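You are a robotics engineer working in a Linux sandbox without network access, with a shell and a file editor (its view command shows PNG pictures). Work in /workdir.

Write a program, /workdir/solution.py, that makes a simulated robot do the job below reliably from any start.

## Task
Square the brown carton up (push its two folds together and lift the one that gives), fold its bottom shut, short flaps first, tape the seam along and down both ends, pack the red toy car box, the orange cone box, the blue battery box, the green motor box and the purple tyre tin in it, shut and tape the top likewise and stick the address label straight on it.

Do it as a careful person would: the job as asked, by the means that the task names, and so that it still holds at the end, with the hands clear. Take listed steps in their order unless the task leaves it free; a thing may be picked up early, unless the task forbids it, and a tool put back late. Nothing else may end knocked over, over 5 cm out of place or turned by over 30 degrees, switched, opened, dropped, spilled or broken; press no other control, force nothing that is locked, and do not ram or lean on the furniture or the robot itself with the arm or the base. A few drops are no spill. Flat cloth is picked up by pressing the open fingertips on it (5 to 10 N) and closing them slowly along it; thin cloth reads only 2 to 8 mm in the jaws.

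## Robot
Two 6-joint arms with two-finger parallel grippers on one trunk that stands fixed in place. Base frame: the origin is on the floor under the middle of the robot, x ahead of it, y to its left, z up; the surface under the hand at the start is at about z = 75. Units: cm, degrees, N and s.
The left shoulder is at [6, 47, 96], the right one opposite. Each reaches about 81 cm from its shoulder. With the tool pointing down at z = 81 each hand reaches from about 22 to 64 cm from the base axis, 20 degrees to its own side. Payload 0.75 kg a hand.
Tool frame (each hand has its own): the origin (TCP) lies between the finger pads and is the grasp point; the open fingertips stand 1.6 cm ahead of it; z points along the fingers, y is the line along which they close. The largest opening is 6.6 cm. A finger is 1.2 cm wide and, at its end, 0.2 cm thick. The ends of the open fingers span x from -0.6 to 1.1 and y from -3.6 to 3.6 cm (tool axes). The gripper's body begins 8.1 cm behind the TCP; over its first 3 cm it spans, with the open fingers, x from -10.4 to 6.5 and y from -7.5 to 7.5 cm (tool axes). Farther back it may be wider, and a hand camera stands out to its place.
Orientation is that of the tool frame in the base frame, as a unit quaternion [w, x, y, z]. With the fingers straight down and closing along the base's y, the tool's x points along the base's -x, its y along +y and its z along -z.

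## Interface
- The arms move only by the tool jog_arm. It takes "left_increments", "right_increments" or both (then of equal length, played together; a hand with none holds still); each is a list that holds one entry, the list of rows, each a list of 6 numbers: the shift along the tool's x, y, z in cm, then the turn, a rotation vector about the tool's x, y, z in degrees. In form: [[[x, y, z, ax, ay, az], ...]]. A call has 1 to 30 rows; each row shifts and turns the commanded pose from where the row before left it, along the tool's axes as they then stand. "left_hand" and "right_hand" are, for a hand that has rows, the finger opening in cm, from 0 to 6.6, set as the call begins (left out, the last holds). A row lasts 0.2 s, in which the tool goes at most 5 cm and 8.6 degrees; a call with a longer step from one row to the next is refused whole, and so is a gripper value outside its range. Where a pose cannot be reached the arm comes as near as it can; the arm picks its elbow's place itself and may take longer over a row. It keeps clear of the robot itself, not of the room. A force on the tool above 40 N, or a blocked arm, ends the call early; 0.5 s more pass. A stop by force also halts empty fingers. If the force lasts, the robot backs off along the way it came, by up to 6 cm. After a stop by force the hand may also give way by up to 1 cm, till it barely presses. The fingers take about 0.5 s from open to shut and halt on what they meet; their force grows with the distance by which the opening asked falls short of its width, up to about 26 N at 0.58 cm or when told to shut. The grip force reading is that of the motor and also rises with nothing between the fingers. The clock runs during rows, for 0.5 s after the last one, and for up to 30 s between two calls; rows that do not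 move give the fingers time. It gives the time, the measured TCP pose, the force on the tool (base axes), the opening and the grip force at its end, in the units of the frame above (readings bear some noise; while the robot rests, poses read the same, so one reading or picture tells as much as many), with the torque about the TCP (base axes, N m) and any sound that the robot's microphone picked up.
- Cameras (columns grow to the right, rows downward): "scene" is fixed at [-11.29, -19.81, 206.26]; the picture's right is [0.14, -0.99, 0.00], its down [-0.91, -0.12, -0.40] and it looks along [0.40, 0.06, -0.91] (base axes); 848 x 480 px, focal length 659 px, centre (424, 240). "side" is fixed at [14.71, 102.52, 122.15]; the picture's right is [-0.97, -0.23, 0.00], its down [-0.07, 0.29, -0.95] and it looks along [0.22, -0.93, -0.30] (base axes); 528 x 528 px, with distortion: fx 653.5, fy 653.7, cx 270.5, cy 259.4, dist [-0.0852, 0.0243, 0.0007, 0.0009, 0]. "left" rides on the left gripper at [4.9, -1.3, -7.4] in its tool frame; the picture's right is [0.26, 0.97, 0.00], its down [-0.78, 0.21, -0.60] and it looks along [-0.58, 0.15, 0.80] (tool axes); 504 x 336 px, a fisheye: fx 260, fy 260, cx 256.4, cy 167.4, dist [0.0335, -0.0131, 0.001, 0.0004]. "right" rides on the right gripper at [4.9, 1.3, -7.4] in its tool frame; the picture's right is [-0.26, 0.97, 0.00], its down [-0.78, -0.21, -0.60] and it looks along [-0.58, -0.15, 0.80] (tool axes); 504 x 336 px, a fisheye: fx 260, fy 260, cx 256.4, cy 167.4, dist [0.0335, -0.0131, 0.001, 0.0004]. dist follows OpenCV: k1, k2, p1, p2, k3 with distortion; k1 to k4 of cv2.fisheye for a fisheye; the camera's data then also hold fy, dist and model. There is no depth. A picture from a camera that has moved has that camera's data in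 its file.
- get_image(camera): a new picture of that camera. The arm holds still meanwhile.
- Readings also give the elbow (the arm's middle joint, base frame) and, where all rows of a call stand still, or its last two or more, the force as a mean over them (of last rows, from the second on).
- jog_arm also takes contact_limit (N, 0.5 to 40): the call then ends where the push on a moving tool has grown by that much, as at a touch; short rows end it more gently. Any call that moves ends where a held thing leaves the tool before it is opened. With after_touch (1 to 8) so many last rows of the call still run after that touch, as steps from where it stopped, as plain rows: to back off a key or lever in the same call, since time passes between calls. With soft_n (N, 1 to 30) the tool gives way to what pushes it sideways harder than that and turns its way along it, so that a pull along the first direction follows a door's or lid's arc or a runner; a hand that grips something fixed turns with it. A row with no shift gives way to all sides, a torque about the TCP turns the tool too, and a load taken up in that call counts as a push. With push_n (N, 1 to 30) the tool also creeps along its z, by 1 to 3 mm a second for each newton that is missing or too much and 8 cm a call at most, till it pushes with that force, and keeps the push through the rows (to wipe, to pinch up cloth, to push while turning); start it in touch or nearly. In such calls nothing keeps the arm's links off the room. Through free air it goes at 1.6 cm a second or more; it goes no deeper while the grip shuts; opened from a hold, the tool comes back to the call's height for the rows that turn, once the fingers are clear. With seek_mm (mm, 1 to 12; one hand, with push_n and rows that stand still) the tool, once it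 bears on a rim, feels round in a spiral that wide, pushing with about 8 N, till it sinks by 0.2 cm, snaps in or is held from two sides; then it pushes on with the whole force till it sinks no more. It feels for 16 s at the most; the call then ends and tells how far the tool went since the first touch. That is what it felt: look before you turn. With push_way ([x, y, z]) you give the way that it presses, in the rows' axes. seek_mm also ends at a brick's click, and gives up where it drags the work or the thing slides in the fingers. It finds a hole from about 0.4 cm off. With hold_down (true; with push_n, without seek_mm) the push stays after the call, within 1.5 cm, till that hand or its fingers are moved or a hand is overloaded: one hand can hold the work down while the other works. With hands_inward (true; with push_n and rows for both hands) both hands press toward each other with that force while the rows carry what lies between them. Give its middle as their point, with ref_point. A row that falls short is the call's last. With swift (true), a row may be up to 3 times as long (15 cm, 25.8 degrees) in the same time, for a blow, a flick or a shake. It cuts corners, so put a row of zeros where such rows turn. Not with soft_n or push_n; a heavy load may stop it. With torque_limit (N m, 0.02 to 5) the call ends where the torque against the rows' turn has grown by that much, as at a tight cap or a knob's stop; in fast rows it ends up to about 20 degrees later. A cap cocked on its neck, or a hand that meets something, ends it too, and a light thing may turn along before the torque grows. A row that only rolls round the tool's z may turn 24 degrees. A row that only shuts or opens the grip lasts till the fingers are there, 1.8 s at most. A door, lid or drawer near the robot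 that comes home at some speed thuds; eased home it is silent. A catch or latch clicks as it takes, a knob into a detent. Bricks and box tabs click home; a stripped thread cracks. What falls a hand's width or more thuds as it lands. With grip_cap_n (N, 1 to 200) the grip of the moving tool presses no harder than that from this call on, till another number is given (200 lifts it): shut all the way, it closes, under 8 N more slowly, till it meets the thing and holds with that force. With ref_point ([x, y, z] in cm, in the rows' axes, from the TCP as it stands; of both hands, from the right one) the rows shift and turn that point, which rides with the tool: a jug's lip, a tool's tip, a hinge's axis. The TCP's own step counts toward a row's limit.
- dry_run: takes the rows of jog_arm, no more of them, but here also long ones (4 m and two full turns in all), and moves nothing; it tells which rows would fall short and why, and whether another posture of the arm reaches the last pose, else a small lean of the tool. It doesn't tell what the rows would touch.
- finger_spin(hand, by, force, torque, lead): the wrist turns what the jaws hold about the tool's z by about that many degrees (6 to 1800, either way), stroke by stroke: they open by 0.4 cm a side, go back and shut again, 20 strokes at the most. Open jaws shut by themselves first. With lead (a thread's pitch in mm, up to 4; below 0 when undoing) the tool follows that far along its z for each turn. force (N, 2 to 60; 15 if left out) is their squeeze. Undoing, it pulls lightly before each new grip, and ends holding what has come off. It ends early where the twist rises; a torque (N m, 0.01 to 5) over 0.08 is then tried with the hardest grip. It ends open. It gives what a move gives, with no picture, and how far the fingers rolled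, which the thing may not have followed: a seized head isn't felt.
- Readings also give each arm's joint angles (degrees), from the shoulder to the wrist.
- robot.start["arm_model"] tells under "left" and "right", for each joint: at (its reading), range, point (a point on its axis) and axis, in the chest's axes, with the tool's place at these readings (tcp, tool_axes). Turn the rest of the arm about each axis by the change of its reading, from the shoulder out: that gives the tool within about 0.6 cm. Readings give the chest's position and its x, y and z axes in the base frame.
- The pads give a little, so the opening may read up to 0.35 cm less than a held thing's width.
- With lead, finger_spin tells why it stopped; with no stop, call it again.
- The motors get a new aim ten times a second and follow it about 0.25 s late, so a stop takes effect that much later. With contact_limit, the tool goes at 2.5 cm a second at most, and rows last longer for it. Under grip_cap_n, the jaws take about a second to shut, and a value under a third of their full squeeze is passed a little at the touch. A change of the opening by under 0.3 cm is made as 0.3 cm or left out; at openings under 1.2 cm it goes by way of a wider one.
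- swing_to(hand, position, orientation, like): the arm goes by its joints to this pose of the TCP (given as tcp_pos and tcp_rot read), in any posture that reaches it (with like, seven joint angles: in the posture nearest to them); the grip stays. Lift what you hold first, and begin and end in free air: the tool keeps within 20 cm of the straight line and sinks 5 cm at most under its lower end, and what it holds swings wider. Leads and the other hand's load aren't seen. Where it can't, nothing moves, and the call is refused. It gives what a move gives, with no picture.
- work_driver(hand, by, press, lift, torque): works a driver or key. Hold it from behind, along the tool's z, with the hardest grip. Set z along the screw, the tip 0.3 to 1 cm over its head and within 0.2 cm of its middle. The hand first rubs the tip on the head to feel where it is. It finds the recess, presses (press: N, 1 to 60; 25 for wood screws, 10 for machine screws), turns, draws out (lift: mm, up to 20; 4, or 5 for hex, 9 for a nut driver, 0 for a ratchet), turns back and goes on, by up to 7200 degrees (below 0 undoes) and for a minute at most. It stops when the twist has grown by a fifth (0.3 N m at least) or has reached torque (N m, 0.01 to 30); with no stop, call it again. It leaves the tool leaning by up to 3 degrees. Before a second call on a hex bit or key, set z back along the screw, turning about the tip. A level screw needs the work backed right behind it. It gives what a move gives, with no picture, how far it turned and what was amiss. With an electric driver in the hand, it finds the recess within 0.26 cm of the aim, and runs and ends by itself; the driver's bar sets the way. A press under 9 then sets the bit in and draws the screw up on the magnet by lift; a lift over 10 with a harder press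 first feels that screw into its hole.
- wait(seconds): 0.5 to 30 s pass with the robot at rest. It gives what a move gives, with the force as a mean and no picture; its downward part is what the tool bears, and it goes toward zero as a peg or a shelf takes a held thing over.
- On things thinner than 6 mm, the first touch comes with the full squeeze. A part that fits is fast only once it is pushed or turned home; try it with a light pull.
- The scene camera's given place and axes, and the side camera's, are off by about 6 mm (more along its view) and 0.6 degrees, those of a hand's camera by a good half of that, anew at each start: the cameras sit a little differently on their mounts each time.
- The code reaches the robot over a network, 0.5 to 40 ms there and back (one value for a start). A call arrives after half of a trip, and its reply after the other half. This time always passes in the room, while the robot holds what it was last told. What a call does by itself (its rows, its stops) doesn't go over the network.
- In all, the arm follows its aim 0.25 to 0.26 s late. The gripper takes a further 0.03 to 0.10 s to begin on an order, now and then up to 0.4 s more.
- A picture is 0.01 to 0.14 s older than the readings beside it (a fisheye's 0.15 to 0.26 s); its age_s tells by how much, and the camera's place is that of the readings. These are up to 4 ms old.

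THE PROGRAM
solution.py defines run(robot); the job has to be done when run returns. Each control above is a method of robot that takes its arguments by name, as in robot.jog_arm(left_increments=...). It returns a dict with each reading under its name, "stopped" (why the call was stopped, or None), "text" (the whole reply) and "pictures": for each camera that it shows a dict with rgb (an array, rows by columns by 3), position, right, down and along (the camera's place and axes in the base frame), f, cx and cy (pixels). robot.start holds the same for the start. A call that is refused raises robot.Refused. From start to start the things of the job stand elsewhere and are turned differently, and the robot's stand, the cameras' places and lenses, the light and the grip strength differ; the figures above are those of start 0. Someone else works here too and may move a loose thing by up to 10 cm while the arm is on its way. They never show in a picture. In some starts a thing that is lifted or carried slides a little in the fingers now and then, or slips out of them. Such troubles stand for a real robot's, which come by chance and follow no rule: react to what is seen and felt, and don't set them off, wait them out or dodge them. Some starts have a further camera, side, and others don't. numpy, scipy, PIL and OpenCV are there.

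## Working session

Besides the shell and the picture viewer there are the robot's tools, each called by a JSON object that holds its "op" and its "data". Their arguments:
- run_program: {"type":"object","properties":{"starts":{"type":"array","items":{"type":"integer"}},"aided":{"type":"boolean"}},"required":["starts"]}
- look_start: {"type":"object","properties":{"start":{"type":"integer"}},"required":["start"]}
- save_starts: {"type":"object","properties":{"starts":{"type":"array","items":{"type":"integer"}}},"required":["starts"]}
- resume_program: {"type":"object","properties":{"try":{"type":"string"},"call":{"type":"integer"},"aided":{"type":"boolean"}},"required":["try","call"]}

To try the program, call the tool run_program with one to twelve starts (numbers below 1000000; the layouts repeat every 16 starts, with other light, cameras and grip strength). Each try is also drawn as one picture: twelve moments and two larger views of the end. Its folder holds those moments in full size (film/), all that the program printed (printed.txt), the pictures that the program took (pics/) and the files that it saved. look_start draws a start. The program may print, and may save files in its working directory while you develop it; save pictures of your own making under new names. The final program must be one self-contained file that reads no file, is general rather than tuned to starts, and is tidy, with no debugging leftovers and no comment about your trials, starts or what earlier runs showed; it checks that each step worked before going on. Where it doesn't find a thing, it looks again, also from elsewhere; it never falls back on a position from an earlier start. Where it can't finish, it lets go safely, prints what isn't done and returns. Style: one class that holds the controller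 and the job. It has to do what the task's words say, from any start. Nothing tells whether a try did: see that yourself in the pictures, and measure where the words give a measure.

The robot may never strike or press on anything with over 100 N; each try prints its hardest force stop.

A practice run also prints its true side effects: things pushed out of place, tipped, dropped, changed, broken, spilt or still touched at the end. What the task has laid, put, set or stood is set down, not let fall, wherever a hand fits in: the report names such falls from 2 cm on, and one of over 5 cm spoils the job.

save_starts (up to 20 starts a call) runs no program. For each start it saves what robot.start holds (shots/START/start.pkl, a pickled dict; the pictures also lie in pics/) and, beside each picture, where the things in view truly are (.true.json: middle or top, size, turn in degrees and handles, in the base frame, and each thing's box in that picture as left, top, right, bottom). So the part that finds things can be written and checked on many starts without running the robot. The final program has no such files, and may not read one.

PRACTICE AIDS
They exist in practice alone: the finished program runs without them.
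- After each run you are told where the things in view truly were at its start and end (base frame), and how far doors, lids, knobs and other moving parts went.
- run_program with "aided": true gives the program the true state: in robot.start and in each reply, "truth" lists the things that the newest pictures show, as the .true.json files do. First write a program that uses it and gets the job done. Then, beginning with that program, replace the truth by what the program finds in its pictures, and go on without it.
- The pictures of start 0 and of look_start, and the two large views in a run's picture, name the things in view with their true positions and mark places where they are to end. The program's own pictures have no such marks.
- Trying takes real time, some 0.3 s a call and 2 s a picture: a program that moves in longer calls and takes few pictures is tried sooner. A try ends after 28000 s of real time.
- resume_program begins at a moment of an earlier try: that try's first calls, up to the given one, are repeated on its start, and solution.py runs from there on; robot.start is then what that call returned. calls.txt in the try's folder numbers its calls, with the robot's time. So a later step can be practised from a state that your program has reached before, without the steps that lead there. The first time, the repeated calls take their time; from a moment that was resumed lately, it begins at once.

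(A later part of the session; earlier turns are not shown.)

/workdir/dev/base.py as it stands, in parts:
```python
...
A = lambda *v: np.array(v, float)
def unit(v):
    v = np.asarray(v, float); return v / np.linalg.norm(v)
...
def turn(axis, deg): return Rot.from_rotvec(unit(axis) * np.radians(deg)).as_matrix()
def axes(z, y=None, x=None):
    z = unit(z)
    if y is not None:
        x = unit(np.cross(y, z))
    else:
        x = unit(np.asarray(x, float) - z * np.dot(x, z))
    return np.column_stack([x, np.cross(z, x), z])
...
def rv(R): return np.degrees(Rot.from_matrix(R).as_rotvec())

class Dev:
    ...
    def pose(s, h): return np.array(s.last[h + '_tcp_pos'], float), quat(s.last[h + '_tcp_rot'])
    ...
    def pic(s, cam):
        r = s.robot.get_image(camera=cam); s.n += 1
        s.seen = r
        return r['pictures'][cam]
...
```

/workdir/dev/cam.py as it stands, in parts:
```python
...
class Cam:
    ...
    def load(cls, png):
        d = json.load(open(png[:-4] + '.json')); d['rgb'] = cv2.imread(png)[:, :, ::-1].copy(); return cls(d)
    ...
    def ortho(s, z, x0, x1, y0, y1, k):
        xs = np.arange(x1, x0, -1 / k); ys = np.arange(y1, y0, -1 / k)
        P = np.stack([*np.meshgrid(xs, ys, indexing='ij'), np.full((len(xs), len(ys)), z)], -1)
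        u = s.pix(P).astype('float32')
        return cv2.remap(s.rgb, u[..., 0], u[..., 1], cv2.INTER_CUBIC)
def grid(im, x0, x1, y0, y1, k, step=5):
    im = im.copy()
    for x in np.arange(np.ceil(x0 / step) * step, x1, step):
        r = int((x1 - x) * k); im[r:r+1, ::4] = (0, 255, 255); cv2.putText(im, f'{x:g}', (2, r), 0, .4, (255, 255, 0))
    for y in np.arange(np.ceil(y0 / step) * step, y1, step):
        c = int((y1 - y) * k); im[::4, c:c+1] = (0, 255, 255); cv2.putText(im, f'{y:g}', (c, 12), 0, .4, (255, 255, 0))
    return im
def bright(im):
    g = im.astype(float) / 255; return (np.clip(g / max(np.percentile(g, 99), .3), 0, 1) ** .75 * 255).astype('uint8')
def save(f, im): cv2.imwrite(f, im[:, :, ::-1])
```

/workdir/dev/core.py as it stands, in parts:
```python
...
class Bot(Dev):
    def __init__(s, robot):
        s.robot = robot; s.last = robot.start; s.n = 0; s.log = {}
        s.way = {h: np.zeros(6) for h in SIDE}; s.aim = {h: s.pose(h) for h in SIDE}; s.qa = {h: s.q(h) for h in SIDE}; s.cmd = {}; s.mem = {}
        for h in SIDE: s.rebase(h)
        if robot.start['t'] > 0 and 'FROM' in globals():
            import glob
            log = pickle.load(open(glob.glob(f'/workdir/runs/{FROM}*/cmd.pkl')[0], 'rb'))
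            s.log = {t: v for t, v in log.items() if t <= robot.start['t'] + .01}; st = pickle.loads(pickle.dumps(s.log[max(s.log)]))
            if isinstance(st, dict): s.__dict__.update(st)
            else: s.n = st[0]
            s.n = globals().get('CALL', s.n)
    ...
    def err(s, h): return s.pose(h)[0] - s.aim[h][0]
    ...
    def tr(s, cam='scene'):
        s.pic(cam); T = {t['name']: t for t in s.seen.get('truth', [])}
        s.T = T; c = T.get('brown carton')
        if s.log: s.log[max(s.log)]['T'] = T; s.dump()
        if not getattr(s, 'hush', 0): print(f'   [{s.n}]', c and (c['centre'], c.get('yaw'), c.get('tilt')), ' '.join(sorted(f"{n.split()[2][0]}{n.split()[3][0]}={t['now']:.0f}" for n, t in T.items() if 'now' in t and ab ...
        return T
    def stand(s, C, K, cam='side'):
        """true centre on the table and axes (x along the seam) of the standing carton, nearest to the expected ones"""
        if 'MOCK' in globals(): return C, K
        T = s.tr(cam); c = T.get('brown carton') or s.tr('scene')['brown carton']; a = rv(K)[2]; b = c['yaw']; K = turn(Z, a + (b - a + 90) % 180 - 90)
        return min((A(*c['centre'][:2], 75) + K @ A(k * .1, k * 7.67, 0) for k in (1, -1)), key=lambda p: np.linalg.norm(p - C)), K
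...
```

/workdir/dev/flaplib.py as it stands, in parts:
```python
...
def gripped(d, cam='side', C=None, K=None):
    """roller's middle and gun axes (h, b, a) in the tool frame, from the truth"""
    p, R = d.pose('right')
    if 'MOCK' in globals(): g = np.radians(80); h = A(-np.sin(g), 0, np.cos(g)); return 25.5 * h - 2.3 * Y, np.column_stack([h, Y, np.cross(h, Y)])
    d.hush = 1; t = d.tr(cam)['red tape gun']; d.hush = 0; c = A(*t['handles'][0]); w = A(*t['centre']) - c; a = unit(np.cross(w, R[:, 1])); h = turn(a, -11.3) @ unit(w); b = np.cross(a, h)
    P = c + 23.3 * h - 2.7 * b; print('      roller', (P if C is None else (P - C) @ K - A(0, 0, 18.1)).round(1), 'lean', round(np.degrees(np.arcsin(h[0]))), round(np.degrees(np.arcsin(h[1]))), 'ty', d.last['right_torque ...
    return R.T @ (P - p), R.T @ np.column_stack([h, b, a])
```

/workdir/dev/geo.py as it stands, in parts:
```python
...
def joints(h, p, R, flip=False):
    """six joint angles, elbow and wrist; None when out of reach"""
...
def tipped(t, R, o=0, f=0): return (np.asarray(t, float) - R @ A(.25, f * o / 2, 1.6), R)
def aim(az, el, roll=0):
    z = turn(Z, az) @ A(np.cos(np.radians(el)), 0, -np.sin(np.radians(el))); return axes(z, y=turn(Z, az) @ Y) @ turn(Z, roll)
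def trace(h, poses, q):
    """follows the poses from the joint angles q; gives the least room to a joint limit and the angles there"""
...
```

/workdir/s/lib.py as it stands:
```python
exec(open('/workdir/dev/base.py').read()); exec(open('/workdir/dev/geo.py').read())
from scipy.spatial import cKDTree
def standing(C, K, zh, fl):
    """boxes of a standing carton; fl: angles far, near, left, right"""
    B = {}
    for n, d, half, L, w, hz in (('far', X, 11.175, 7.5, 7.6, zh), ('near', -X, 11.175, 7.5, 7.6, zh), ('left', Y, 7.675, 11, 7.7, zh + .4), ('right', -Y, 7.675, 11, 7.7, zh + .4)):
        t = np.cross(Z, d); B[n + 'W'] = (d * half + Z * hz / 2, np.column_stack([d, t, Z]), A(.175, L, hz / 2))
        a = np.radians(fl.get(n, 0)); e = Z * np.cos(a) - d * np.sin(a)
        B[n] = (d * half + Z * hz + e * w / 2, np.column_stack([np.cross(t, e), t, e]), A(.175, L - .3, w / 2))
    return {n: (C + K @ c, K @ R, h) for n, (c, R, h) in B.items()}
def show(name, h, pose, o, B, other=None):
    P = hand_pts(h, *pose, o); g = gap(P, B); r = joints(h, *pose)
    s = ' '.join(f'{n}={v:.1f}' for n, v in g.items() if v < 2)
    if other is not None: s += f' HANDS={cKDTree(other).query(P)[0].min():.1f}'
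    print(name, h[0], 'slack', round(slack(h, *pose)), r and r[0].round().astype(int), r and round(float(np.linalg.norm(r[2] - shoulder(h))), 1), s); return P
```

{"op": "resume_program", "data": {"try": "050_start11", "call": 179, "aided": true}}

```text
start 11: the program ran to its end; ended at 220 s after 2 calls; force stops 0; side effects: none; picture: runs/059_start11/film.png
truly, at the start (base frame, cm): brown carton middle [41.1, -3.0, 75.2], turned -92.0 degrees; red toy car box middle [27.7, 29.3, 77.2], turned -90.0 degrees; brown carton inside top [36.6, -2.9, 82.8], turned -92.0 degrees; orange cone box middle [35.1, 29.7, 77.0], turned -90.0 degrees; blue battery box middle [42.0, 26.5, 77.2], turned -90.0 degrees; green motor box middle [36.1, 18.5, 76.9], turned -90.0 degrees; purple tyre tin middle [28.1, 18.1, 77.2], turned -90.0 degrees; address label middle [53.8, 17.8, 82.5], turned -86.0 degrees; grey order tray middle [34.5, 24.5, 75.6], turned -90.0 degrees; brown carton left bottom flap middle [32.7, 0.8, 75.8], turned to 0.0 degrees (shut 90.0, open 0.0); brown carton front bottom flap middle [32.2, -2.7, 75.2], turned to 0.0 degrees (shut 90.0, open 0.0); brown carton left wall middle [41.2, 0.5, 75.8], turned to 2.0 degrees (shut 90.0, open 0.0); label feeder middle [56.4, 18.0, 78.7], turned -86.0 degrees; remote control middle [56.2, 44.0, 76.3], turned -86.0 degrees; brown carton back bottom flap middle [31.8, -17.7, 76.1], turned to 0.0 degrees (shut 90.0, open 0.0); brown carton left top flap middle [49.7, 0.2, 75.8], turned to 0.0 degrees (shut 90.0, open 0.0)
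truly, at the end (base frame, cm): brown carton middle [39.3, -4.4, 87.6], turned -173.0 degrees; red toy car box middle [27.7, 29.3, 77.2], turned -90.0 degrees; brown carton inside top [40.1, -12.0, 92.1], turned -173.0 degrees; orange cone box middle [35.1, 29.8, 77.0], turned -90.0 degrees; blue battery box middle [42.0, 26.6, 77.2], turned -90.0 degrees; green motor box middle [36.1, 18.6, 76.9], turned -90.0 degrees; purple tyre tin middle [28.2, 18.1, 77.2], turned -90.0 degrees; address label middle [53.8, 17.8, 82.5], turned -86.0 degrees; brown carton front bottom flap middle [39.6, -7.1, 95.4], turned to 46.0 degrees (shut 90.0, open 0.0); brown carton back bottom flap middle [40.1, -17.0, 95.4], turned to 45.4 degrees (shut 90.0, open 0.0); brown carton left bottom flap middle [47.1, -11.1, 92.4], turned to 88.7 degrees (shut 90.0, open 0.0); brown carton right bottom flap middle [32.5, -13.1, 92.4], turned to 88.6 degrees (shut 90.0, open 0.0); brown carton left wall middle [50.9, -10.8, 87.6], turned to 87.4 degrees (shut 90.0, open 0.0); brown carton back wall middle [40.4, -19.7, 87.6], turned to 92.6 degrees (shut 90.0, open 0.0); brown carton right wall middle [28.7, -13.4, 87.6], turned to 87.4 degrees (shut 90.0, open 0.0); brown carton front top flap middle [39.3, -4.5, 78.8], turned to 1.9 degrees (shut 90.0, open 0.0)
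truly, parts that move: brown carton left bottom flap turns from 90 (shut) to 0 (open) degrees: 0 at the start, 0 to 88.7 on the way, 88.7 at the end; brown carton front bottom flap turns from 90 (shut) to 0 (open) degrees: 0 at the start, 0 to 46 on the way, 46 at the end; brown carton left wall turns from 90 (shut) to 0 (open) degrees: 2 at the start, 2 to 87.4 on the way, 87.4 at the end; brown carton back bottom flap turns from 90 (shut) to 0 (open) degrees: 0 at the start, 0 to 45.4 on the way, 45.4 at the end; brown carton left top flap turns from 90 (shut) to 0 (open) degrees: 0 at the start, 0 to 0 on the way, 0 at the end; brown carton right bottom flap turns from 90 (shut) to 0 (open) degrees: 88.6 at the start, 88.6 to 88.6 on the way, 88.6 at the end; brown carton back wall turns from 90 (shut) to 0 (open) degrees: 92.6 at the start, 92.6 to 92.6 on the way, 92.6 at the end; brown carton right wall turns from 90 (shut) to 0 (open) degrees: 87.4 at the start, 87.4 to 87.4 on the way, 87.4 at the end
   [180] ([39.3, -4.4, 87.6], -173.0, 90) bb=45 fb=46 ft=2 lb=89 rb=89 rw=87 
[[ 3.1 -2.  -2.8 -0.6 -1.7  0.6]
 [ 1.2 -1.6 -2.1 -1.  -2.7  0.6]
 [ 1.1 -1.5 -2.2 -1.3 -2.5  0.6]
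 [ 0.9 -1.6 -2.3 -0.9 -2.8  0.5]
 [ 1.5 -1.7 -2.4 -0.8 -1.9  0.9]
 [ 0.7 -1.5 -2.4 -0.9 -2.7  0.6]
 [ 0.6 -1.5 -2.5 -1.  -2.7  0.6]
 [-2.4 -0.   1.4 -0.3 -1.1 -0.7]
 [-2.4 -0.1  1.5 -0.3 -1.1 -0.7]
 [-2.5 -0.   1.4  0.  -0.1 -0. ]
 [-2.5 -0.   1.4  0.  -0.1 -0. ]
 [-2.5 -0.   1.4 -0.  -0.   0. ]
 [-2.5 -0.   1.4 -0.  -0.   0. ]
 [-2.5 -0.   1.4 -0.  -0.   0. ]
 [-0.1  0.3  2.4  0.   0.7  0.6]
 [-0.9  0.3  2.3 -0.   0.  -0. ]]
every row is in reach
```

```bash
cd /workdir; python3 - <<'E'
import pickle,glob
log=pickle.load(open(glob.glob('runs/050*/cmd.pkl')[0],'rb'))
for t in sorted(log):
    if 205<t<228: print(t,log[t]['n'],log[t]['aim']['left'][0],log[t]['read']['left_tcp_pos'])
E
sed -n 174,183p runs/050*/calls.txt; sed -n 174,183p runs/059*/calls.txt
```

```text
208.4 167 [ 44.47457884   0.51676304 106.83163515] [44.44, 0.73, 106.55]
210.1 170 [ 40.17614388  -9.70787043 103.25090285] [40.3, -9.51, 103.81]
211.3 171 [ 40.17614388  -9.70787043 100.25090285] [40.08, -9.64, 100.07]
213.4 172 [ 40.34094948 -11.59160705  96.83505186] [40.28, -11.9, 97.72]
214.9 174 [ 40.42184417 -12.51623755  94.43922696] [40.3, -12.85, 95.42]
216.3 176 [ 40.4623164  -12.97883731  91.81592412] [40.32, -13.69, 94.83]
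220.1 178 [ 40.26575599 -10.73214154 103.41085448] [40.46, -10.91, 103.07]
224.4 180 [ 40.26575599 -10.73214154 103.41085448] [40.64, -10.84, 103.54]
226.4 181 [ 40.26575599 -10.73214154 103.41085448] [40.62, -10.84, 103.62]
227.7 183 [ 40.26575599 -10.73214154 103.41085448] [40.62, -10.82, 103.7]
174 214.9 s jog_arm
175 214.9 s get_image
176 216.3 s jog_arm
177 216.3 s get_image
178 220.1 s jog_arm
179 220.1 s get_image
180 224.4 s jog_arm
181 226.4 s jog_arm
182 226.4 s get_image
183 227.7 s jog_arm
174 214.9 s jog_arm
175 214.9 s get_image
176 216.3 s jog_arm
177 216.3 s get_image
178 220.1 s jog_arm
179 219.4 s get_image
180 219.5 s get_image
181 219.5 s dry_run
```

```bash
cd /workdir; sed -i "s/s.log = {t: v for t, v in log.items() if t <= robot.start\['t'\] + .01}/s.log = {t - 1000: v for t, v in log.items() if v['n'] <= CALL}/" dev/core.py; grep -n "t - 1000" dev/core.py | cut -c1-120; sed -i "s/t0 = max(t for t in log if len(sys.argv) < 2 or t <= float(sys.argv\[1\]) + .01)/t0 = max(t for t in log if log[t]['n'] <= CALL)/" dev/mock; dev/b core turnlib flaplib e39; dev/mock | tail -1
```

```text
22:            s.log = {t - 1000: v for t, v in log.items() if v['n'] <= CALL}; st = pickle.loads(pickle.dumps(s.log[max
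mock ok
```

{"op": "resume_program", "data": {"try": "050_start11", "call": 179, "aided": true}}

```text
start 11: the program ran to its end; ended at 257 s after 25 calls; force stops 0; side effects: parcel gun is still touched; parcel front bottom is still touched; picture: runs/060_start11/film.png
truly, at the start (base frame, cm): brown carton middle [41.1, -3.0, 75.2], turned -92.0 degrees; red toy car box middle [27.7, 29.3, 77.2], turned -90.0 degrees; brown carton inside top [36.6, -2.9, 82.8], turned -92.0 degrees; orange cone box middle [35.1, 29.7, 77.0], turned -90.0 degrees; blue battery box middle [42.0, 26.5, 77.2], turned -90.0 degrees; green motor box middle [36.1, 18.5, 76.9], turned -90.0 degrees; purple tyre tin middle [28.1, 18.1, 77.2], turned -90.0 degrees; address label middle [53.8, 17.8, 82.5], turned -86.0 degrees; grey order tray middle [34.5, 24.5, 75.6], turned -90.0 degrees; brown carton left bottom flap middle [32.7, 0.8, 75.8], turned to 0.0 degrees (shut 90.0, open 0.0); brown carton front bottom flap middle [32.2, -2.7, 75.2], turned to 0.0 degrees (shut 90.0, open 0.0); brown carton left wall middle [41.2, 0.5, 75.8], turned to 2.0 degrees (shut 90.0, open 0.0); label feeder middle [56.4, 18.0, 78.7], turned -86.0 degrees; remote control middle [56.2, 44.0, 76.3], turned -86.0 degrees; brown carton back bottom flap middle [31.8, -17.7, 76.1], turned to 0.0 degrees (shut 90.0, open 0.0); brown carton left top flap middle [49.7, 0.2, 75.8], turned to 0.0 degrees (shut 90.0, open 0.0)
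truly, at the end (base frame, cm): brown carton middle [41.8, -6.9, 87.6], turned 174.0 degrees; red toy car box middle [27.7, 29.3, 77.2], turned -90.0 degrees; brown carton inside top [41.0, -14.5, 92.1], turned 174.0 degrees; orange cone box middle [35.1, 29.8, 77.0], turned -90.0 degrees; blue battery box middle [42.0, 26.6, 77.2], turned -90.0 degrees; green motor box middle [36.1, 18.6, 76.9], turned -90.0 degrees; purple tyre tin middle [28.2, 18.1, 77.2], turned -90.0 degrees; address label middle [53.8, 17.8, 82.5], turned -86.0 degrees; brown carton back bottom flap middle [39.8, -19.6, 95.5], turned to 41.9 degrees (shut 90.0, open 0.0); brown carton right bottom flap middle [33.3, -13.9, 92.3], turned to 90.0 degrees (shut 90.0, open 0.0); brown carton front bottom flap middle [41.4, -10.7, 92.6], turned to 90.3 degrees (shut 90.0, open 0.0); red tape gun middle [50.5, -40.9, 103.2], turned 34.0 degrees; brown carton back wall middle [39.5, -22.1, 87.6], turned to 92.6 degrees (shut 90.0, open 0.0); brown carton left bottom flap middle [48.0, -15.1, 92.3], turned to 90.0 degrees (shut 90.0, open 0.0); brown carton right wall middle [29.5, -13.3, 87.6], turned to 87.4 degrees (shut 90.0, open 0.0); brown carton left wall middle [51.8, -15.7, 87.6], turned to 87.4 degrees (shut 90.0, open 0.0)
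truly, parts that move: brown carton left bottom flap turns from 90 (shut) to 0 (open) degrees: 0 at the start, 0 to 90 on the way, 90 at the end; brown carton front bottom flap turns from 90 (shut) to 0 (open) degrees: 0 at the start, 0 to 90.3 on the way, 90.3 at the end; brown carton left wall turns from 90 (shut) to 0 (open) degrees: 2 at the start, 2 to 87.4 on the way, 87.4 at the end; brown carton back bottom flap turns from 90 (shut) to 0 (open) degrees: 0 at the start, 0 to 45.4 on the way, 41.9 at the end; brown carton left top flap turns from 90 (shut) to 0 (open) degrees: 0 at the start, 0 to 0 on the way, -0 at the end; brown carton right bottom flap turns from 90 (shut) to 0 (open) degrees: 88.6 at the start, 88.6 to 90 on the way, 90 at the end; brown carton back wall turns from 90 (shut) to 0 (open) degrees: 92.6 at the start, 92.6 to 92.6 on the way, 92.6 at the end; brown carton right wall turns from 90 (shut) to 0 (open) degrees: 87.4 at the start, 87.4 to 87.4 on the way, 87.4 at the end
   [180] ([39.3, -4.4, 87.6], -173.0, 90) bb=45 fb=46 ft=2 lb=89 rb=89 rw=87 
   [184] ([41.7, -8.0, 87.6], 174.0, 90) bb=45 fb=46 ft=1 lb=89 rb=89 rw=87 
#189 r p=[ 39.2 -42.   78.3] e=[ 0.  -0.1 -0.1] r=[0 0 0] F=[-3  0  2] o=2.3 j=[  9  20 123   0  38   1] 
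#190 r p=[ 41.8 -41.5  88.3] e=[-0.1 -0.  -0.6] r=[0 1 0] F=[ 0  0 -8] o=2.2 j=[  9  10 112   0  58   1] 
      roller [ 56.2 -42.6  77.3] lean 54 5 ty -0.1 ez -0.6 
#192 r p=[ 42.  -41.5  88.9] e=[ 0. -0. -0.] r=[0 0 0] F=[ 0  1 -9] o=2.2 j=[  9  10 112   0  59   1] 
30.8
[-14.21  -3.    10.86] [[-0.82 -0.02 -0.57]
 [-0.02  1.    0.  ]
 [ 0.57  0.01 -0.82]]
#194 r p=[ 48.8 -41.4 107.7] e=[ 0.  -0.1 -0.3] r=[0 1 0] F=[10 -2 -3] o=2.2 j=[-14  13  85  54  92  78] 
      roller [  8.3 -23.6  -4.2] lean 2 2 ty 0.16 ez -0.3 
[-14.56  -2.51  11.94] [[-0.79  0.02 -0.61]
 [ 0.03  1.    0.  ]
 [ 0.61 -0.02 -0.79]]
#199 l p=[ 37.2 -16.3  95.1] e=[-0.  -0.1  0.8] r=[-1 -1  0] F=[ 0 -3  5] o=0.0 j=[ 60  43  66  64  16 109] 
   [200] ([41.8, -6.5, 87.6], 174.0, 86) bb=42 fb=85 lb=90 rb=89 rw=87 
#201 l p=[ 37.1 -16.5  93.9] e=[-0.1 -0.3  2.6] r=[-2 -1  0] F=[-4  3 13] o=0.0 j=[60 44 67 76 15 97] 
   [202] ([41.8, -6.3, 87.5], 174.0, 89) bb=42 bt=2 fb=90 lb=90 rb=90 rw=87 
#203 l p=[ 36.9 -17.1  93.9] e=[-0.3 -0.9  5.6] r=[-4 -3 -1] F=[-6  3 22] o=0.0 j=[60 45 67 89 14 83] 
   [204] ([41.8, -6.9, 87.6], 174.0, 90) bb=42 fb=90 lb=90 rb=90 rw=87
```

```bash
cd /workdir; dev/m 3 440 side/3,4/120,180,440,500 scene/0/300,100,780,460 right/1
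```

```text
/workdir/runs/060_start11 4 (733, 1320, 3)
```

View /workdir/v/a.png

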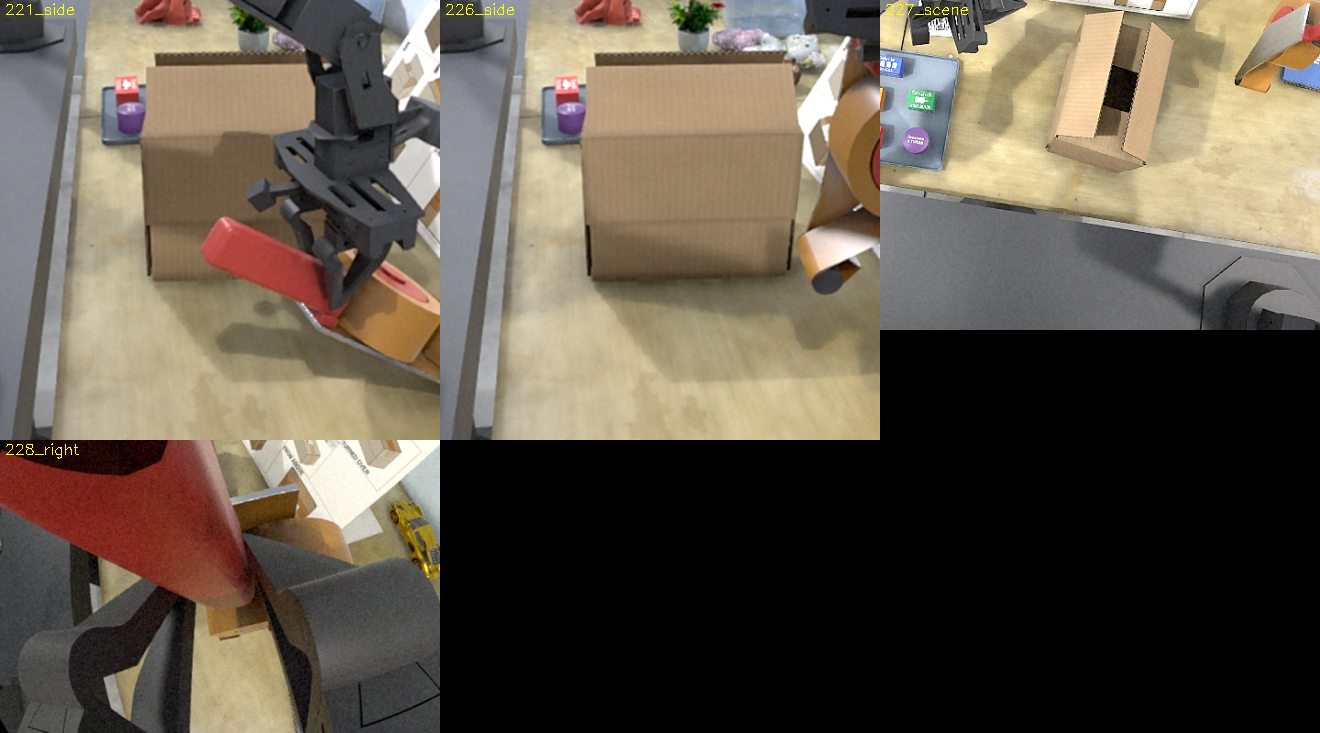

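```bash
cd /workdir; cat > dev/e41.py <<'E'
FROM='060'; CALL=197
def run(robot):
    d = Bot(robot); C, K = d.stand(A(40.9, -15.6, 75), turn(Z, -6)); zh = 17.35
    off, Gt = A(-14.56, -2.51, 11.94), np.column_stack([unit([-.79, .03, .61]), unit([.02, 1, -.02]), unit([-.61, 0, -.79])]); Gt = Rot.from_matrix(Gt).as_matrix()
    def Q(u, z, psi=0, v=0):
        W = K @ turn(Y, -psi); R = np.column_stack([-W[:, 2], W[:, 0], -W[:, 1]]) @ Gt.T
        return (C + K @ A(u, v, zh + .75 + z) - R @ off, R)
    P = lambda v, z, u=-3, el=27: tipped(C + K @ A(u, v, zh + .45 + z), K @ aim(-76, el, 180))
    d.go(left=P(-4.2, 8))
    for v, z in ((-4.2, 3), (-3.2, 0), (-2.6, -4)): d.go(left=P(v, z), step=.6, touch='l', quiet=False); d.tr('side')
    C, K = d.stand(C, K)
    def go(*w, step=.6): d.go(right=list(w), step=step, ang=3, touch='r'); gripped(d, 'side', C, K); print('      ', d.n, d.err('right').round(1), rv(d.pose('right')[1] @ d.aim['right'][1].T).round(), d.last['right_opening'], d.T.get('brown carton', {}).get('centre'))
    go(Q(14.5, -3, 0, -14), Q(14.5, -5.5, 0), step=2)
    for u, psi in ((12, 0), (11, 5), (10, 10), (9, 14), (8, 17)): go(Q(u, -5.5, psi))
    go(Q(8, -3, 17)); go(Q(8, -1.2, 17))
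E
dev/b core turnlib flaplib e41; dev/mock | tail -3
```

```text
       208 [-0. -0.  0.] [ 0. -0.  0.] 0 [41.7, -8.0, 87.6]
       209 [-0. -0.  0.] [ 0. -0.  0.] 0 [41.7, -8.0, 87.6]
mock ok
```

```bash
cd /workdir; sed -i 's/((12, 0), (11, 5), (10, 10), (9, 14), (8, 17))/((12, 0), (10.5, -4), (9, -8), (7.5, -11), (6, -14))/; s/go(Q(8, -3, 17)); go(Q(8, -1.2, 17))/go(Q(6, -3, -14)); go(Q(6, -1.2, -14))/' dev/e41.py; dev/b core turnlib flaplib e41; dev/mock | tail -1
```

```text
mock ok
```

{"op": "resume_program", "data": {"try": "060_start11", "call": 197, "aided": true}}

```text
start 11: the program ran to its end; ended at 268 s after 25 calls; force stops 0; side effects: parcel back bottom is still touched; parcel gun is still touched; parcel front bottom is still touched; picture: runs/061_start11/film.png
truly, at the start (base frame, cm): brown carton middle [41.1, -3.0, 75.2], turned -92.0 degrees; red toy car box middle [27.7, 29.3, 77.2], turned -90.0 degrees; brown carton inside top [36.6, -2.9, 82.8], turned -92.0 degrees; orange cone box middle [35.1, 29.7, 77.0], turned -90.0 degrees; blue battery box middle [42.0, 26.5, 77.2], turned -90.0 degrees; green motor box middle [36.1, 18.5, 76.9], turned -90.0 degrees; purple tyre tin middle [28.1, 18.1, 77.2], turned -90.0 degrees; address label middle [53.8, 17.8, 82.5], turned -86.0 degrees; grey order tray middle [34.5, 24.5, 75.6], turned -90.0 degrees; brown carton left bottom flap middle [32.7, 0.8, 75.8], turned to 0.0 degrees (shut 90.0, open 0.0); brown carton front bottom flap middle [32.2, -2.7, 75.2], turned to 0.0 degrees (shut 90.0, open 0.0); brown carton left wall middle [41.2, 0.5, 75.8], turned to 2.0 degrees (shut 90.0, open 0.0); label feeder middle [56.4, 18.0, 78.7], turned -86.0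 degrees; remote control middle [56.2, 44.0, 76.3], turned -86.0 degrees; brown carton back bottom flap middle [31.8, -17.7, 76.1], turned to 0.0 degrees (shut 90.0, open 0.0); brown carton left top flap middle [49.7, 0.2, 75.8], turned to 0.0 degrees (shut 90.0, open 0.0)
truly, at the end (base frame, cm): brown carton middle [41.6, -8.6, 87.6], turned 174.0 degrees; red toy car box middle [27.7, 29.3, 77.2], turned -90.0 degrees; brown carton inside top [40.8, -16.2, 92.1], turned 174.0 degrees; orange cone box middle [35.1, 29.8, 77.0], turned -90.0 degrees; blue battery box middle [42.0, 26.6, 77.2], turned -90.0 degrees; green motor box middle [36.1, 18.6, 76.9], turned -90.0 degrees; purple tyre tin middle [28.2, 18.1, 77.2], turned -90.0 degrees; address label middle [53.8, 17.8, 82.5], turned -86.0 degrees; brown carton back bottom flap middle [39.8, -20.0, 92.7], turned to 90.3 degrees (shut 90.0, open 0.0); brown carton front bottom flap middle [41.2, -12.3, 92.7], turned to 89.7 degrees (shut 90.0, open 0.0); brown carton right bottom flap middle [33.2, -15.5, 92.3], turned to 90.0 degrees (shut 90.0, open 0.0); red tape gun middle [57.0, -18.0, 105.1], turned -34.0 degrees; brown carton left bottom flap middle [47.9, -16.8, 92.3], turned to 90.0 degrees (shut 90.0, open 0.0); brown carton back wall middle [39.4, -23.8, 87.6], turned to 92.6 degrees (shut 90.0, open 0.0); brown carton right wall middle [29.4, -15.0, 87.6], turned to 87.4 degrees (shut 90.0, open 0.0); brown carton left wall middle [51.6, -17.3, 87.6], turned to 87.4 degrees (shut 90.0, open 0.0)
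truly, parts that move: brown carton left bottom flap turns from 90 (shut) to 0 (open) degrees: 0 at the start, 0 to 90 on the way, 90 at the end; brown carton front bottom flap turns from 90 (shut) to 0 (open) degrees: 0 at the start, 0 to 89.7 on the way, 89.7 at the end; brown carton left wall turns from 90 (shut) to 0 (open) degrees: 2 at the start, 2 to 87.4 on the way, 87.4 at the end; brown carton back bottom flap turns from 90 (shut) to 0 (open) degrees: 0 at the start, 0 to 90.3 on the way, 90.3 at the end; brown carton left top flap turns from 90 (shut) to 0 (open) degrees: 0 at the start, 0 to 0 on the way, -0 at the end; brown carton right bottom flap turns from 90 (shut) to 0 (open) degrees: 88.6 at the start, 88.6 to 90 on the way, 90 at the end; brown carton back wall turns from 90 (shut) to 0 (open) degrees: 92.6 at the start, 92.6 to 92.6 on the way, 92.6 at the end; brown carton right wall turns from 90 (shut) to 0 (open) degrees: 87.4 at the start, 87.4 to 87.4 on the way, 87.4 at the end
   [198] ([41.7, -8.0, 87.6], 174.0, 90) bb=45 fb=46 ft=1 lb=89 rb=89 rw=87 
#200 l p=[ 37.2 -18.2  98. ] e=[-0.  -0.2  1.7] r=[-1  0  0] F=[-1  0  9] o=0.0 j=[ 59  46  55  53  26 119] 
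   [201] ([41.6, -9.2, 87.6], 174.0, 90) bb=60 bt=8 fb=58 lb=89 rb=89 rw=87 
#202 l p=[ 37.2 -17.3  95. ] e=[-0.  -0.3  1.7] r=[-1  0  0] F=[ 1 -2  8] o=0.0 j=[ 58  47  60  64  24 107] 
   [203] ([41.7, -8.5, 87.6], 174.0, 90) bb=83 bt=3 fb=83 lb=90 rb=90 rw=87 
#204 l p=[ 37.8 -17.   94. ] e=[ 0.4 -0.6  4.7] r=[-4 -1  0] F=[ 3 -3 19] o=0.0 j=[58 47 63 79 22 92] 
   [205] ([41.7, -8.5, 87.6], 174.0, 90) bb=90 bt=3 fb=90 lb=90 rb=90 rw=87 
   [206] ([41.7, -8.5, 87.6], 174.0, 90) bb=90 bt=3 fb=90 lb=90 rb=90 rw=87 
      roller [15.1  0.9 -4.7] lean 1 1 ty 0.23 ez 0.5 
       208 [0.1 0.1 0.5] [-0. -0. -0.] 2.16 [41.7, -8.5, 87.6]
      roller [12.7  0.4 -5.1] lean 1 0 ty 0.09 ez -0.0 
       210 [ 0.3 -0.  -0. ] [-1. -0. -0.] 2.16 [41.7, -8.5, 87.6]
      roller [12.6  0.5 -4.9] lean 0 1 ty -0.7 ez 0.5 
       212 [ 0.6 -0.4  0.5] [-1. -2. -0.] 2.19 [41.7, -8.5, 87.6]
      roller [12.7  0.3 -5.4] lean 1 1 ty -1.05 ez 0.5 
       214 [ 0.8 -0.6  0.5] [-1. -4.  0.] 2.22 [41.7, -8.5, 87.6]
      roller [12.7  0.3 -5.9] lean 2 1 ty -1.29 ez 0.5 
       216 [ 1.  -0.7  0.5] [-0. -4.  0.] 2.34 [41.7, -8.5, 87.6]
      roller [12.6 -0.5 -6.5] lean 3 -1 ty -1.44 ez 0.4 
       218 [ 1.  -0.8  0.4] [-0. -5.  1.] 2.52 [41.6, -8.5, 87.6]
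      roller [12.5 -0.7 -4.1] lean 3 -2 ty -1.17 ez 0.2 
       220 [ 0.9 -0.8  0.2] [-1. -4.  0.] 2.55 [41.6, -8.6, 87.6]
      roller [12.6 -0.7 -2.2] lean 3 -2 ty -1.12 ez 0.3 
       222 [ 0.9 -0.8  0.3] [-1. -4.  0.] 2.55 [41.6, -8.6, 87.6]
```

```bash
cd /workdir; cat > dev/e42.py <<'E'
FROM='061'; CALL=222
def run(robot):
    d = Bot(robot); C, K = d.stand(A(40.8, -16.2, 75), turn(Z, -6)); zh = 17.35
    S = dict(off=A(-14.56, -2.51, 11.94), G=Rot.from_matrix(np.column_stack([unit([-.79, .03, .61]), unit([.02, 1, -.02]), unit([-.61, 0, -.79])])).as_matrix())
    def Q(u, z, psi=0, v=0):
        W = K @ turn(Y, -psi); R = np.column_stack([-W[:, 2], W[:, 0], -W[:, 1]]) @ S['G'].T
        return (C + K @ A(u, v, zh + .75 + z) - R @ S['off'], R)
    P = lambda v, z, u=-3, el=27: tipped(C + K @ A(u, v, zh + .45 + z), K @ aim(-76, el, 180))
    def go(*w, step=.6):
        d.go(right=list(w), step=step, ang=3, touch='r'); r = gripped(d, 'side', C, K); print('      ', d.n, d.err('right').round(1), d.last['right_opening'], d.T.get('brown carton', {}).get('centre')); return r
    for z in np.arange(-.8, 4, .4):
        d.go(right=Q(7.5, z, -11, .7), touch='r'); t = d.last['right_torque'][1]; print(round(z, 1), t, d.err('right'))
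        if t > -.25: break
    o, G = go(Q(9.5, z + .5, 0, .7)); print(o, G)
    if 'MOCK' not in globals(): S.update(off=o, G=G)
    for z in (.6, -.4, -1.2): go(Q(9.5, z))
    go(Q(3.5, z))
    d.go(left=[P(-2.6, 0), P(-2.6, 3)], step=1); d.go(left=P(5, 3, 0, 35), step=1); d.go(left=P(5, -4, 0, 35), step=.6, touch='l', quiet=False); d.pic('scene')
    go(Q(-3, z, 15), Q(-8, z - .7, 40)); go(Q(-10.5, z - 1.5, 55)); go(Q(-11.8, z - 1.7, 58)); go(Q(-11.6, -2.5, 62)); go(Q(-10.5, -3.5, 62)); go(Q(-10, -6.5, 62))
    go(Q(-15, -5, 58)); d.go(right=[Q(-15, 5, 50), Q(-2, 8, 10, -18)]); d.go(left=[P(5, 1, 0, 35), P(7, 6, 0, 35)]); d.pic('scene'); d.tr('side')
    d.go(left=(C + A(14, 19, 24), aim(-90, 30, 180))); d.pic('left')
E
dev/b core turnlib flaplib e42; dev/mock | tail -5
```

```text
       226 [-0.  -0.   0.1] 0 [41.6, -8.6, 87.6]
       227 [-0.  -0.   0.1] 0 [41.6, -8.6, 87.6]
       228 [-0. -0.  0.] 0 [41.6, -8.6, 87.6]
       234 [-0. -0.  0.] 0 [41.6, -8.6, 87.6]
   LIMIT right -55 [ 92. -27. 146. -92.  36. 230.]
```

```bash
cd /workdir; cat > s/t3.py <<'E'
exec(open('/workdir/s/lib.py').read())
def gunpose(P,K,psi,gam,L=19):
    G=K@turn(Y,-psi); h,b,a=-G[:,2],G[:,0],-G[:,1]; g=np.radians(gam)
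    return P-L*h+2.7*b, axes(h*np.cos(g)-a*np.sin(g),y=b)
def between(a, b, t):
    return a[0] + (b[0] - a[0]) * t, a[1] @ Rot.from_rotvec(Rot.from_matrix(a[1].T @ b[1]).as_rotvec() * t).as_matrix()
def run(path,flip):
    P=[between(a,b,t) for a,b in zip(path,path[1:]) for t in np.linspace(0,1,7)]
    r=joints('right',*P[0],flip)
    if r is None: return -99,0,None
    q=r[0]; m=99; s6=99
    for p in P:
        k,q2=trace('right',[p],q)
        if k==-99: return -99,0,None
        q=q2; m=min(m,k); s6=min(s6,abs(q[4]))
    return m,s6,q
if __name__=='__main__':
 for x,y in ((38,-12),(44,-12),(38,-6),(44,-6),(38,-18),(44,-18)):
  for yaw in (0,-10,-20,-30):
   K=turn(Z,yaw); C=A(x,y,0); o=''
   for gam in (55,70,85):
    r=[]
    for T in (93.1,85.8):
      path=[gunpose(C+K@A(u,0,T+z),K,p,gam) for u,z,p in ((15,-6,0),(8.5,-6,-10),(8.5,1,-10),(9,0,0),(3,0,0),(-10.5,-1,55),(-10,-6.5,62),(-15,-5,58),(-15,5,50))]
      a=run(path,False); r.append(f'{a[0]:4.0f}/{a[1]:2.0f}')
    o+=f' | g{gam} '+' '.join(r)
   print(x,y,f'{yaw:4d}',o, a[2] is not None and a[2].round())
E
python3 s/t3.py
```

```text
38 -12    0  | g55   26/12  -98/ 9 | g70  -95/18  -53/26 | g85   -6/18   -6/38 [ 79. -25. 156. 169.  38. -42.]
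38 -12  -10  | g55  -78/15   37/ 6 | g70  -91/12  -69/29 | g85  -41/25  -27/42 [ 90. -14. 147. 202.  42. -66.]
38 -12  -20  | g55  -72/19   42/ 9 | g70  -94/ 6  -80/22 | g85  -60/32  -46/47 [ 95.  -4. 136. 221.  47. -79.]
38 -12  -30  | g55  -65/23  -77/10 | g70   38/ 2  -88/17 | g85  -72/27  -60/43 [ 96.   6. 123. 235.  51. -90.]
44 -12    0  | g55  -99/ 0  -99/ 0 | g70  -99/ 0  -14/19 | g85   16/32   13/45 [ 60. -20. 152. 141.  45. -22.]
44 -12  -10  | g55  -83/ 8   26/ 7 | g70  -83/17  -50/28 | g85  -10/21   -9/40 [ 74. -13. 145. 177.  40. -48.]
44 -12  -20  | g55  -74/16  -90/ 1 | g70  -89/11  -69/24 | g85  -41/27  -29/41 [ 82.  -3. 135. 204.  41. -68.]
44 -12  -30  | g55  -66/22  -79/ 8 | g70   49/ 7  -82/17 | g85  -62/29  -48/42 [ 85.   6. 123. 223.  45. -82.]
38 -6    0  | g55  -99/ 0  -94/ 7 | g70  -82/18  -47/27 | g85   -7/22   -7/40 [ 82. -13. 145. 174.  40. -46.]
38 -6  -10  | g55  -74/16   35/ 1 | g70  -89/11  -68/24 | g85  -38/26  -27/41 [ 90.  -3. 135. 202.  41. -66.]
38 -6  -20  | g55  -66/22  -79/ 9 | g70   48/ 6  -81/18 | g85  -60/29  -47/43 [ 94.   6. 123. 222.  44. -81.]
38 -6  -30  | g55  -57/26  -68/14 | g70   45/ 5  -91/13 | g85  -74/25  -62/38 [ 95.  16. 109. 237.  48. -94.]
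44 -6    0  | g55  -99/ 0  -99/ 0 | g70  -99/ 0  -99/ 0 | g85  -99/ 0    5/43 [ 67. -10. 142. 152.  43. -30.]
44 -6  -10  | g55  -99/ 0   20/ 8 | g70  -81/14  -52/27 | g85  -13/23  -12/39 [ 78.  -2. 134. 182.  39. -52.]
44 -6  -20  | g55  -68/18  -82/ 7 | g70  -91/ 7  -72/19 | g85  -45/27  -33/39 [ 83.   6. 123. 208.  39. -71.]
44 -6  -30  | g55  -58/25  -70/12 | g70   45/ 3  -86/13 | g85  -66/25  -53/37 [ 86.  16. 109. 228.  42. -88.]
38 -18    0  | g55  -80/11   12/14 | g70 -116/14  -72/23 | g85   -4/16   -4/32 [ 73. -43. 165. 153.  32. -28.]
38 -18  -10  | g55  -79/13   25/ 8 | g70  -98/14  -76/30 | g85  -49/21  -29/39 [ 91. -28. 157. 204.  39. -68.]
38 -18  -20  | g55  -76/17   37/ 3 | g70   32/11  -81/24 | g85  -64/33  -48/48 [ 96. -14. 147. 223.  48. -80.]
38 -18  -30  | g55  -70/22  -85/ 7 | g70   42/ 9  -87/19 | g85  -72/29  -60/47 [ 97.  -3. 135. 235.  53. -87.]
44 -18    0  | g55  -99/ 0 -106/18 | g70  -11/ 7   -8/16 | g85   11/42    9/50 [ 46. -32. 160. 123.  50.  -8.]
44 -18  -10  | g55   26/12  -97/10 | g70  -94/17  -50/25 | g85   -5/19   -5/38 [ 68. -25. 155. 167.  38. -40.]
44 -18  -20  | g55  -78/14   37/ 6 | g70  -91/12  -68/29 | g85  -38/25  -25/41 [ 79. -14. 147. 200.  41. -65.]
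44 -18  -30  | g55  -72/18   42/ 9 | g70  -94/ 6  -79/22 | g85  -59/32  -45/46 [ 84.  -3. 135. 220.  46. -79.]
```

```bash
cd /workdir; cat > s/t4.py <<'E'
__name__='x'; exec(open('/workdir/s/t3.py').read())
for x,y in ((34,-12),(39,-12),(44,-12),(39,-6),(44,-6),(39,-17),(44,-17)):
  for yaw in (10,0,-10):
   K=turn(Z,yaw); C=A(x,y,0); o=''
   for gam in (65,75,88):
    r=[]
    for fl in (False,True):
     rr=[]
     for T in (93.1,85.8):
      path=[gunpose(C+K@A(u,0,T+z),K,p,gam) for u,z,p in ((15,-6,0),(8.5,-6,-10),(8.5,1,-10),(9,0,0),(3,0,0),(-10.5,-1,55),(-10,-6.5,62),(-15,-5,58),(-15,5,50))]
      rr.append(run(path,fl)[:2])
     a=np.min(rr,0); r.append(f'{a[0]:4.0f}/{a[1]:2.0f}')
    o+=f' | g{gam} '+' '.join(r)
   print(x,y,f'{yaw:4d}',o)
E
python3 s/t4.py
```

```text
34 -12   10  | g65  -82/14 -127/14 | g75  -55/ 2 -106/ 2 | g88    6/30  -74/30
34 -12    0  | g65  -83/11 -119/11 | g75  -84/21 -130/21 | g88  -17/20  -69/20
34 -12  -10  | g65  -88/ 9 -118/ 9 | g75  -85/17 -126/17 | g88  -48/32  -93/32
39 -12   10  | g65  -99/ 0  -99/ 0 | g75    7/22  -69/22 | g88   10/50  -71/50
39 -12    0  | g65 -107/10 -154/10 | g75  -57/ 9 -106/ 9 | g88    4/26  -68/26
39 -12  -10  | g65 -100/ 4 -142/ 4 | g75  -77/22 -121/22 | g88  -22/25  -71/25
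44 -12   10  | g65  -99/ 0  -99/ 0 | g75  -99/ 0  -99/ 0 | g88  -99/ 0  -99/ 0
44 -12    0  | g65  -99/ 0  -99/ 0 | g75   -4/12  -66/12 | g88   12/38  -65/38
44 -12  -10  | g65  -98/12 -144/12 | g75  -57/16 -105/16 | g88   -4/26  -66/26
39 -6   10  | g65  -99/ 0  -99/ 0 | g75  -99/ 0  -99/ 0 | g88    6/42  -64/42
39 -6    0  | g65  -98/11 -144/11 | g75  -44/13  -93/13 | g88    1/27  -65/27
39 -6  -10  | g65  -78/ 6 -116/ 6 | g75  -73/19 -117/19 | g88  -23/27  -72/27
44 -6   10  | g65  -99/ 0  -99/ 0 | g75  -99/ 0  -99/ 0 | g88  -99/ 0  -99/ 0
44 -6    0  | g65  -99/ 0  -99/ 0 | g75  -99/ 0  -99/ 0 | g88  -99/ 0  -99/ 0
44 -6  -10  | g65  -96/ 6 -141/ 6 | g75  -58/18 -105/18 | g88   -7/26  -65/26
39 -17   10  | g65 -215/ 4 -268/ 4 | g75   -2/33  -77/33 | g88    3/66  -79/66
39 -17    0  | g65  -83/14 -127/14 | g75 -110/ 5 -160/ 5 | g88    7/27  -74/27
39 -17  -10  | g65  -84/ 8 -119/ 8 | g75  -85/20 -129/20 | g88  -21/21  -71/21
44 -17   10  | g65  -99/ 0  -99/ 0 | g75  -99/ 0  -99/ 0 | g88  -99/ 0  -99/ 0
44 -17    0  | g65 -171/ 6 -224/ 6 | g75    3/17  -69/17 | g88   11/45  -70/45
44 -17  -10  | g65 -105/ 9 -151/ 9 | g75  -62/12 -110/12 | g88    0/25  -67/25
```

```bash
cd /workdir; cat > s/t4.py <<'E'
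__name__='x'; exec(open('/workdir/s/t3.py').read())
for x,y in ((34,-12),(39,-12),(44,-12),(39,-6),(44,-6),(39,-17),(44,-17)):
  for yaw in (8,0,-8,-16):
   K=turn(Z,yaw); C=A(x,y,0); o=''
   for gam in (90,100,110,120):
     r=[]
     for T in (93.1,85.8):
      path=[gunpose(C+K@A(u,0,T+z),K,p,gam) for u,z,p in ((14.5,-6,0),(8.5,-6,-10),(8.5,1,-10),(9,0,0),(3,0,0),(-10.5,-1,55),(-10,-6.5,62),(-14,-5,58))]
      a=run(path,False); r.append(f'{a[0]:4.0f}/{a[1]:2.0f}')
     o+=f' | g{gam} '+' '.join(r)
   print(x,y,f'{yaw:4d}',o, a[2] is not None and a[2].round().astype(int))
E
python3 s/t4.py
```

```text
34 -12    8  | g90   10/54    9/75 | g100   12/72   13/82 | g110   16/83   18/88 | g120   21/88   14/94 [ 55  34 153 109 108 -68]
34 -12    0  | g90   -8/45   -8/68 | g100   13/62   12/79 | g110   19/78   21/85 | g120   24/86   18/92 [ 66  33 151 129 108 -65]
34 -12   -8  | g90  -25/43  -23/63 | g100   -5/58   -5/75 | g110   12/72   12/83 | g120   27/84   21/91 [ 75  33 147 147 105 -62]
34 -12  -16  | g90  -38/40  -34/58 | g100  -19/56  -18/72 | g110   -2/68   -2/81 | g120   13/79   14/91 [ 81  34 141 161 100 -60]
39 -12    8  | g90   14/64   13/77 | g100   17/79   13/82 | g110   17/82    9/86 | g120   13/86    4/91 [ 44  33 147 100 105 -61]
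39 -12    0  | g90   13/52   11/70 | g100   20/69   20/78 | g110   24/78   16/83 | g120   20/83   11/89 [ 54  33 146 118 105 -61]
39 -12   -8  | g90   -8/46   -8/64 | g100   10/61    9/74 | g110   25/75   21/81 | g120   25/81   16/88 [ 63  33 143 135 103 -59]
39 -12  -16  | g90  -24/43  -22/59 | g100   -6/57   -6/70 | g110   10/69   10/79 | g120   24/80   21/87 [ 70  34 139 150  99 -58]
44 -12    8  | g90  -99/ 0   -3/79 | g100  -99/ 0   -6/81 | g110  -99/ 0  -99/ 0 | g120  -99/ 0  -99/ 0 False
44 -12    0  | g90   18/59   13/72 | g100   15/73    9/77 | g110   12/76    5/81 | g120    8/80   -1/85 [ 45  34 140 110 103 -55]
44 -12   -8  | g90    8/50    7/65 | g100   24/65   17/73 | g110   21/73   13/78 | g120   16/78    8/84 [ 53  34 138 126 101 -55]
44 -12  -16  | g90  -10/45   -9/59 | g100    7/58    6/69 | g110   21/70   19/76 | g120   23/76   14/83 [ 60  35 134 141  97 -55]
39 -6    8  | g90   15/58   11/71 | g100   13/73    7/76 | g110   10/75    3/79 | g120    6/78   -3/84 [ 54  34 138 112 102 -54]
39 -6    0  | g90    9/49    7/64 | g100   23/64   16/71 | g110   19/72   11/77 | g120   15/77    6/83 [ 62  34 136 127 100 -54]
39 -6   -8  | g90  -10/44   -9/58 | g100    7/58    6/67 | g110   21/68   18/74 | g120   21/75   13/82 [ 68  35 132 142  96 -53]
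39 -6  -16  | g90  -25/40  -22/53 | g100   -7/54   -7/64 | g110    8/65    7/73 | g120   21/74   18/82 [ 74  36 127 155  90 -54]
44 -6    8  | g90  -99/ 0  -99/ 0 | g100  -99/ 0  -99/ 0 | g110  -99/ 0  -99/ 0 | g120  -99/ 0  -99/ 0 False
44 -6    0  | g90    9/53    6/66 | g100    8/67    3/70 | g110    5/69   -3/74 | g120   -1/72  -12/76 [ 53  36 130 120  99 -49]
44 -6   -8  | g90    4/46    3/59 | g100   19/60   14/66 | g110   16/66    9/71 | g120   11/71    3/77 [ 60  36 128 134  94 -50]
44 -6  -16  | g90  -13/41  -12/53 | g100    4/54    3/62 | g110   17/63   16/69 | g120   19/70   10/77 [ 65  38 123 147  89 -51]
39 -17    8  | g90    7/73    6/83 | g100   11/85   12/87 | g110   16/88   12/91 | g120   15/91    8/96 [ 33  34 152  87 105 -68]
39 -17    0  | g90    9/55    8/76 | g100   11/74   12/83 | g110   16/84   18/88 | g120   20/89   13/94 [ 45  34 153 107 107 -68]
39 -17   -8  | g90   -6/45   -6/69 | g100   15/63   14/79 | g110   18/79   21/86 | g120   23/86   18/93 [ 56  33 152 127 108 -66]
39 -17  -16  | g90  -24/43  -21/63 | g100   -4/58   -4/76 | g110   14/73   14/83 | g120   27/84   20/92 [ 65  33 148 145 106 -62]
44 -17    8  | g90    9/80    6/85 | g100    8/85    3/87 | g110    6/85   -1/89 | g120    2/88   -7/92 [ 26  33 144  83 106 -59]
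44 -17    0  | g90   14/65   13/77 | g100   18/80   12/82 | g110   16/82    8/86 | g120   12/85    3/90 [ 35  33 146 100 105 -61]
44 -17   -8  | g90   15/52   13/71 | g100   20/69   19/78 | g110   23/78   15/83 | g120   19/83   10/89 [ 45  33 145 117 105 -60]
44 -17  -16  | g90   -6/46   -6/64 | g100   12/61   11/74 | g110   27/75   21/80 | g120   24/81   15/88 [ 54  33 143 134 103 -59]
```

```bash
cd /workdir; cat > s/o1.py <<'E'
import sys,glob; sys.path.insert(0,'dev')
from cam import *
f=sorted(glob.glob('runs/050*/pics/*_scene.png'))[0]
c=Cam.load('shots/11/pics/000_scene.png'); k=20
a=grid(bright(c.ortho(78.5,26,62,-52,-28,k)),26,62,-52,-28,k,2)
c=Cam.load('shots/1/pics/000_scene.png'); k=6
b=grid(bright(c.ortho(83.3,-25,45,-70,70,k)),-25,45,-70,70,k,10)
c=Cam.load('shots/2/pics/000_scene.png')
b2=grid(bright(c.ortho(83.3,-25,25,-70,70,k)),-25,25,-70,70,k,10)
save('v/a.png',np.hstack([a,np.vstack([b,b2])]))
E
python3 s/o1.py
```

```text
(no output)
```

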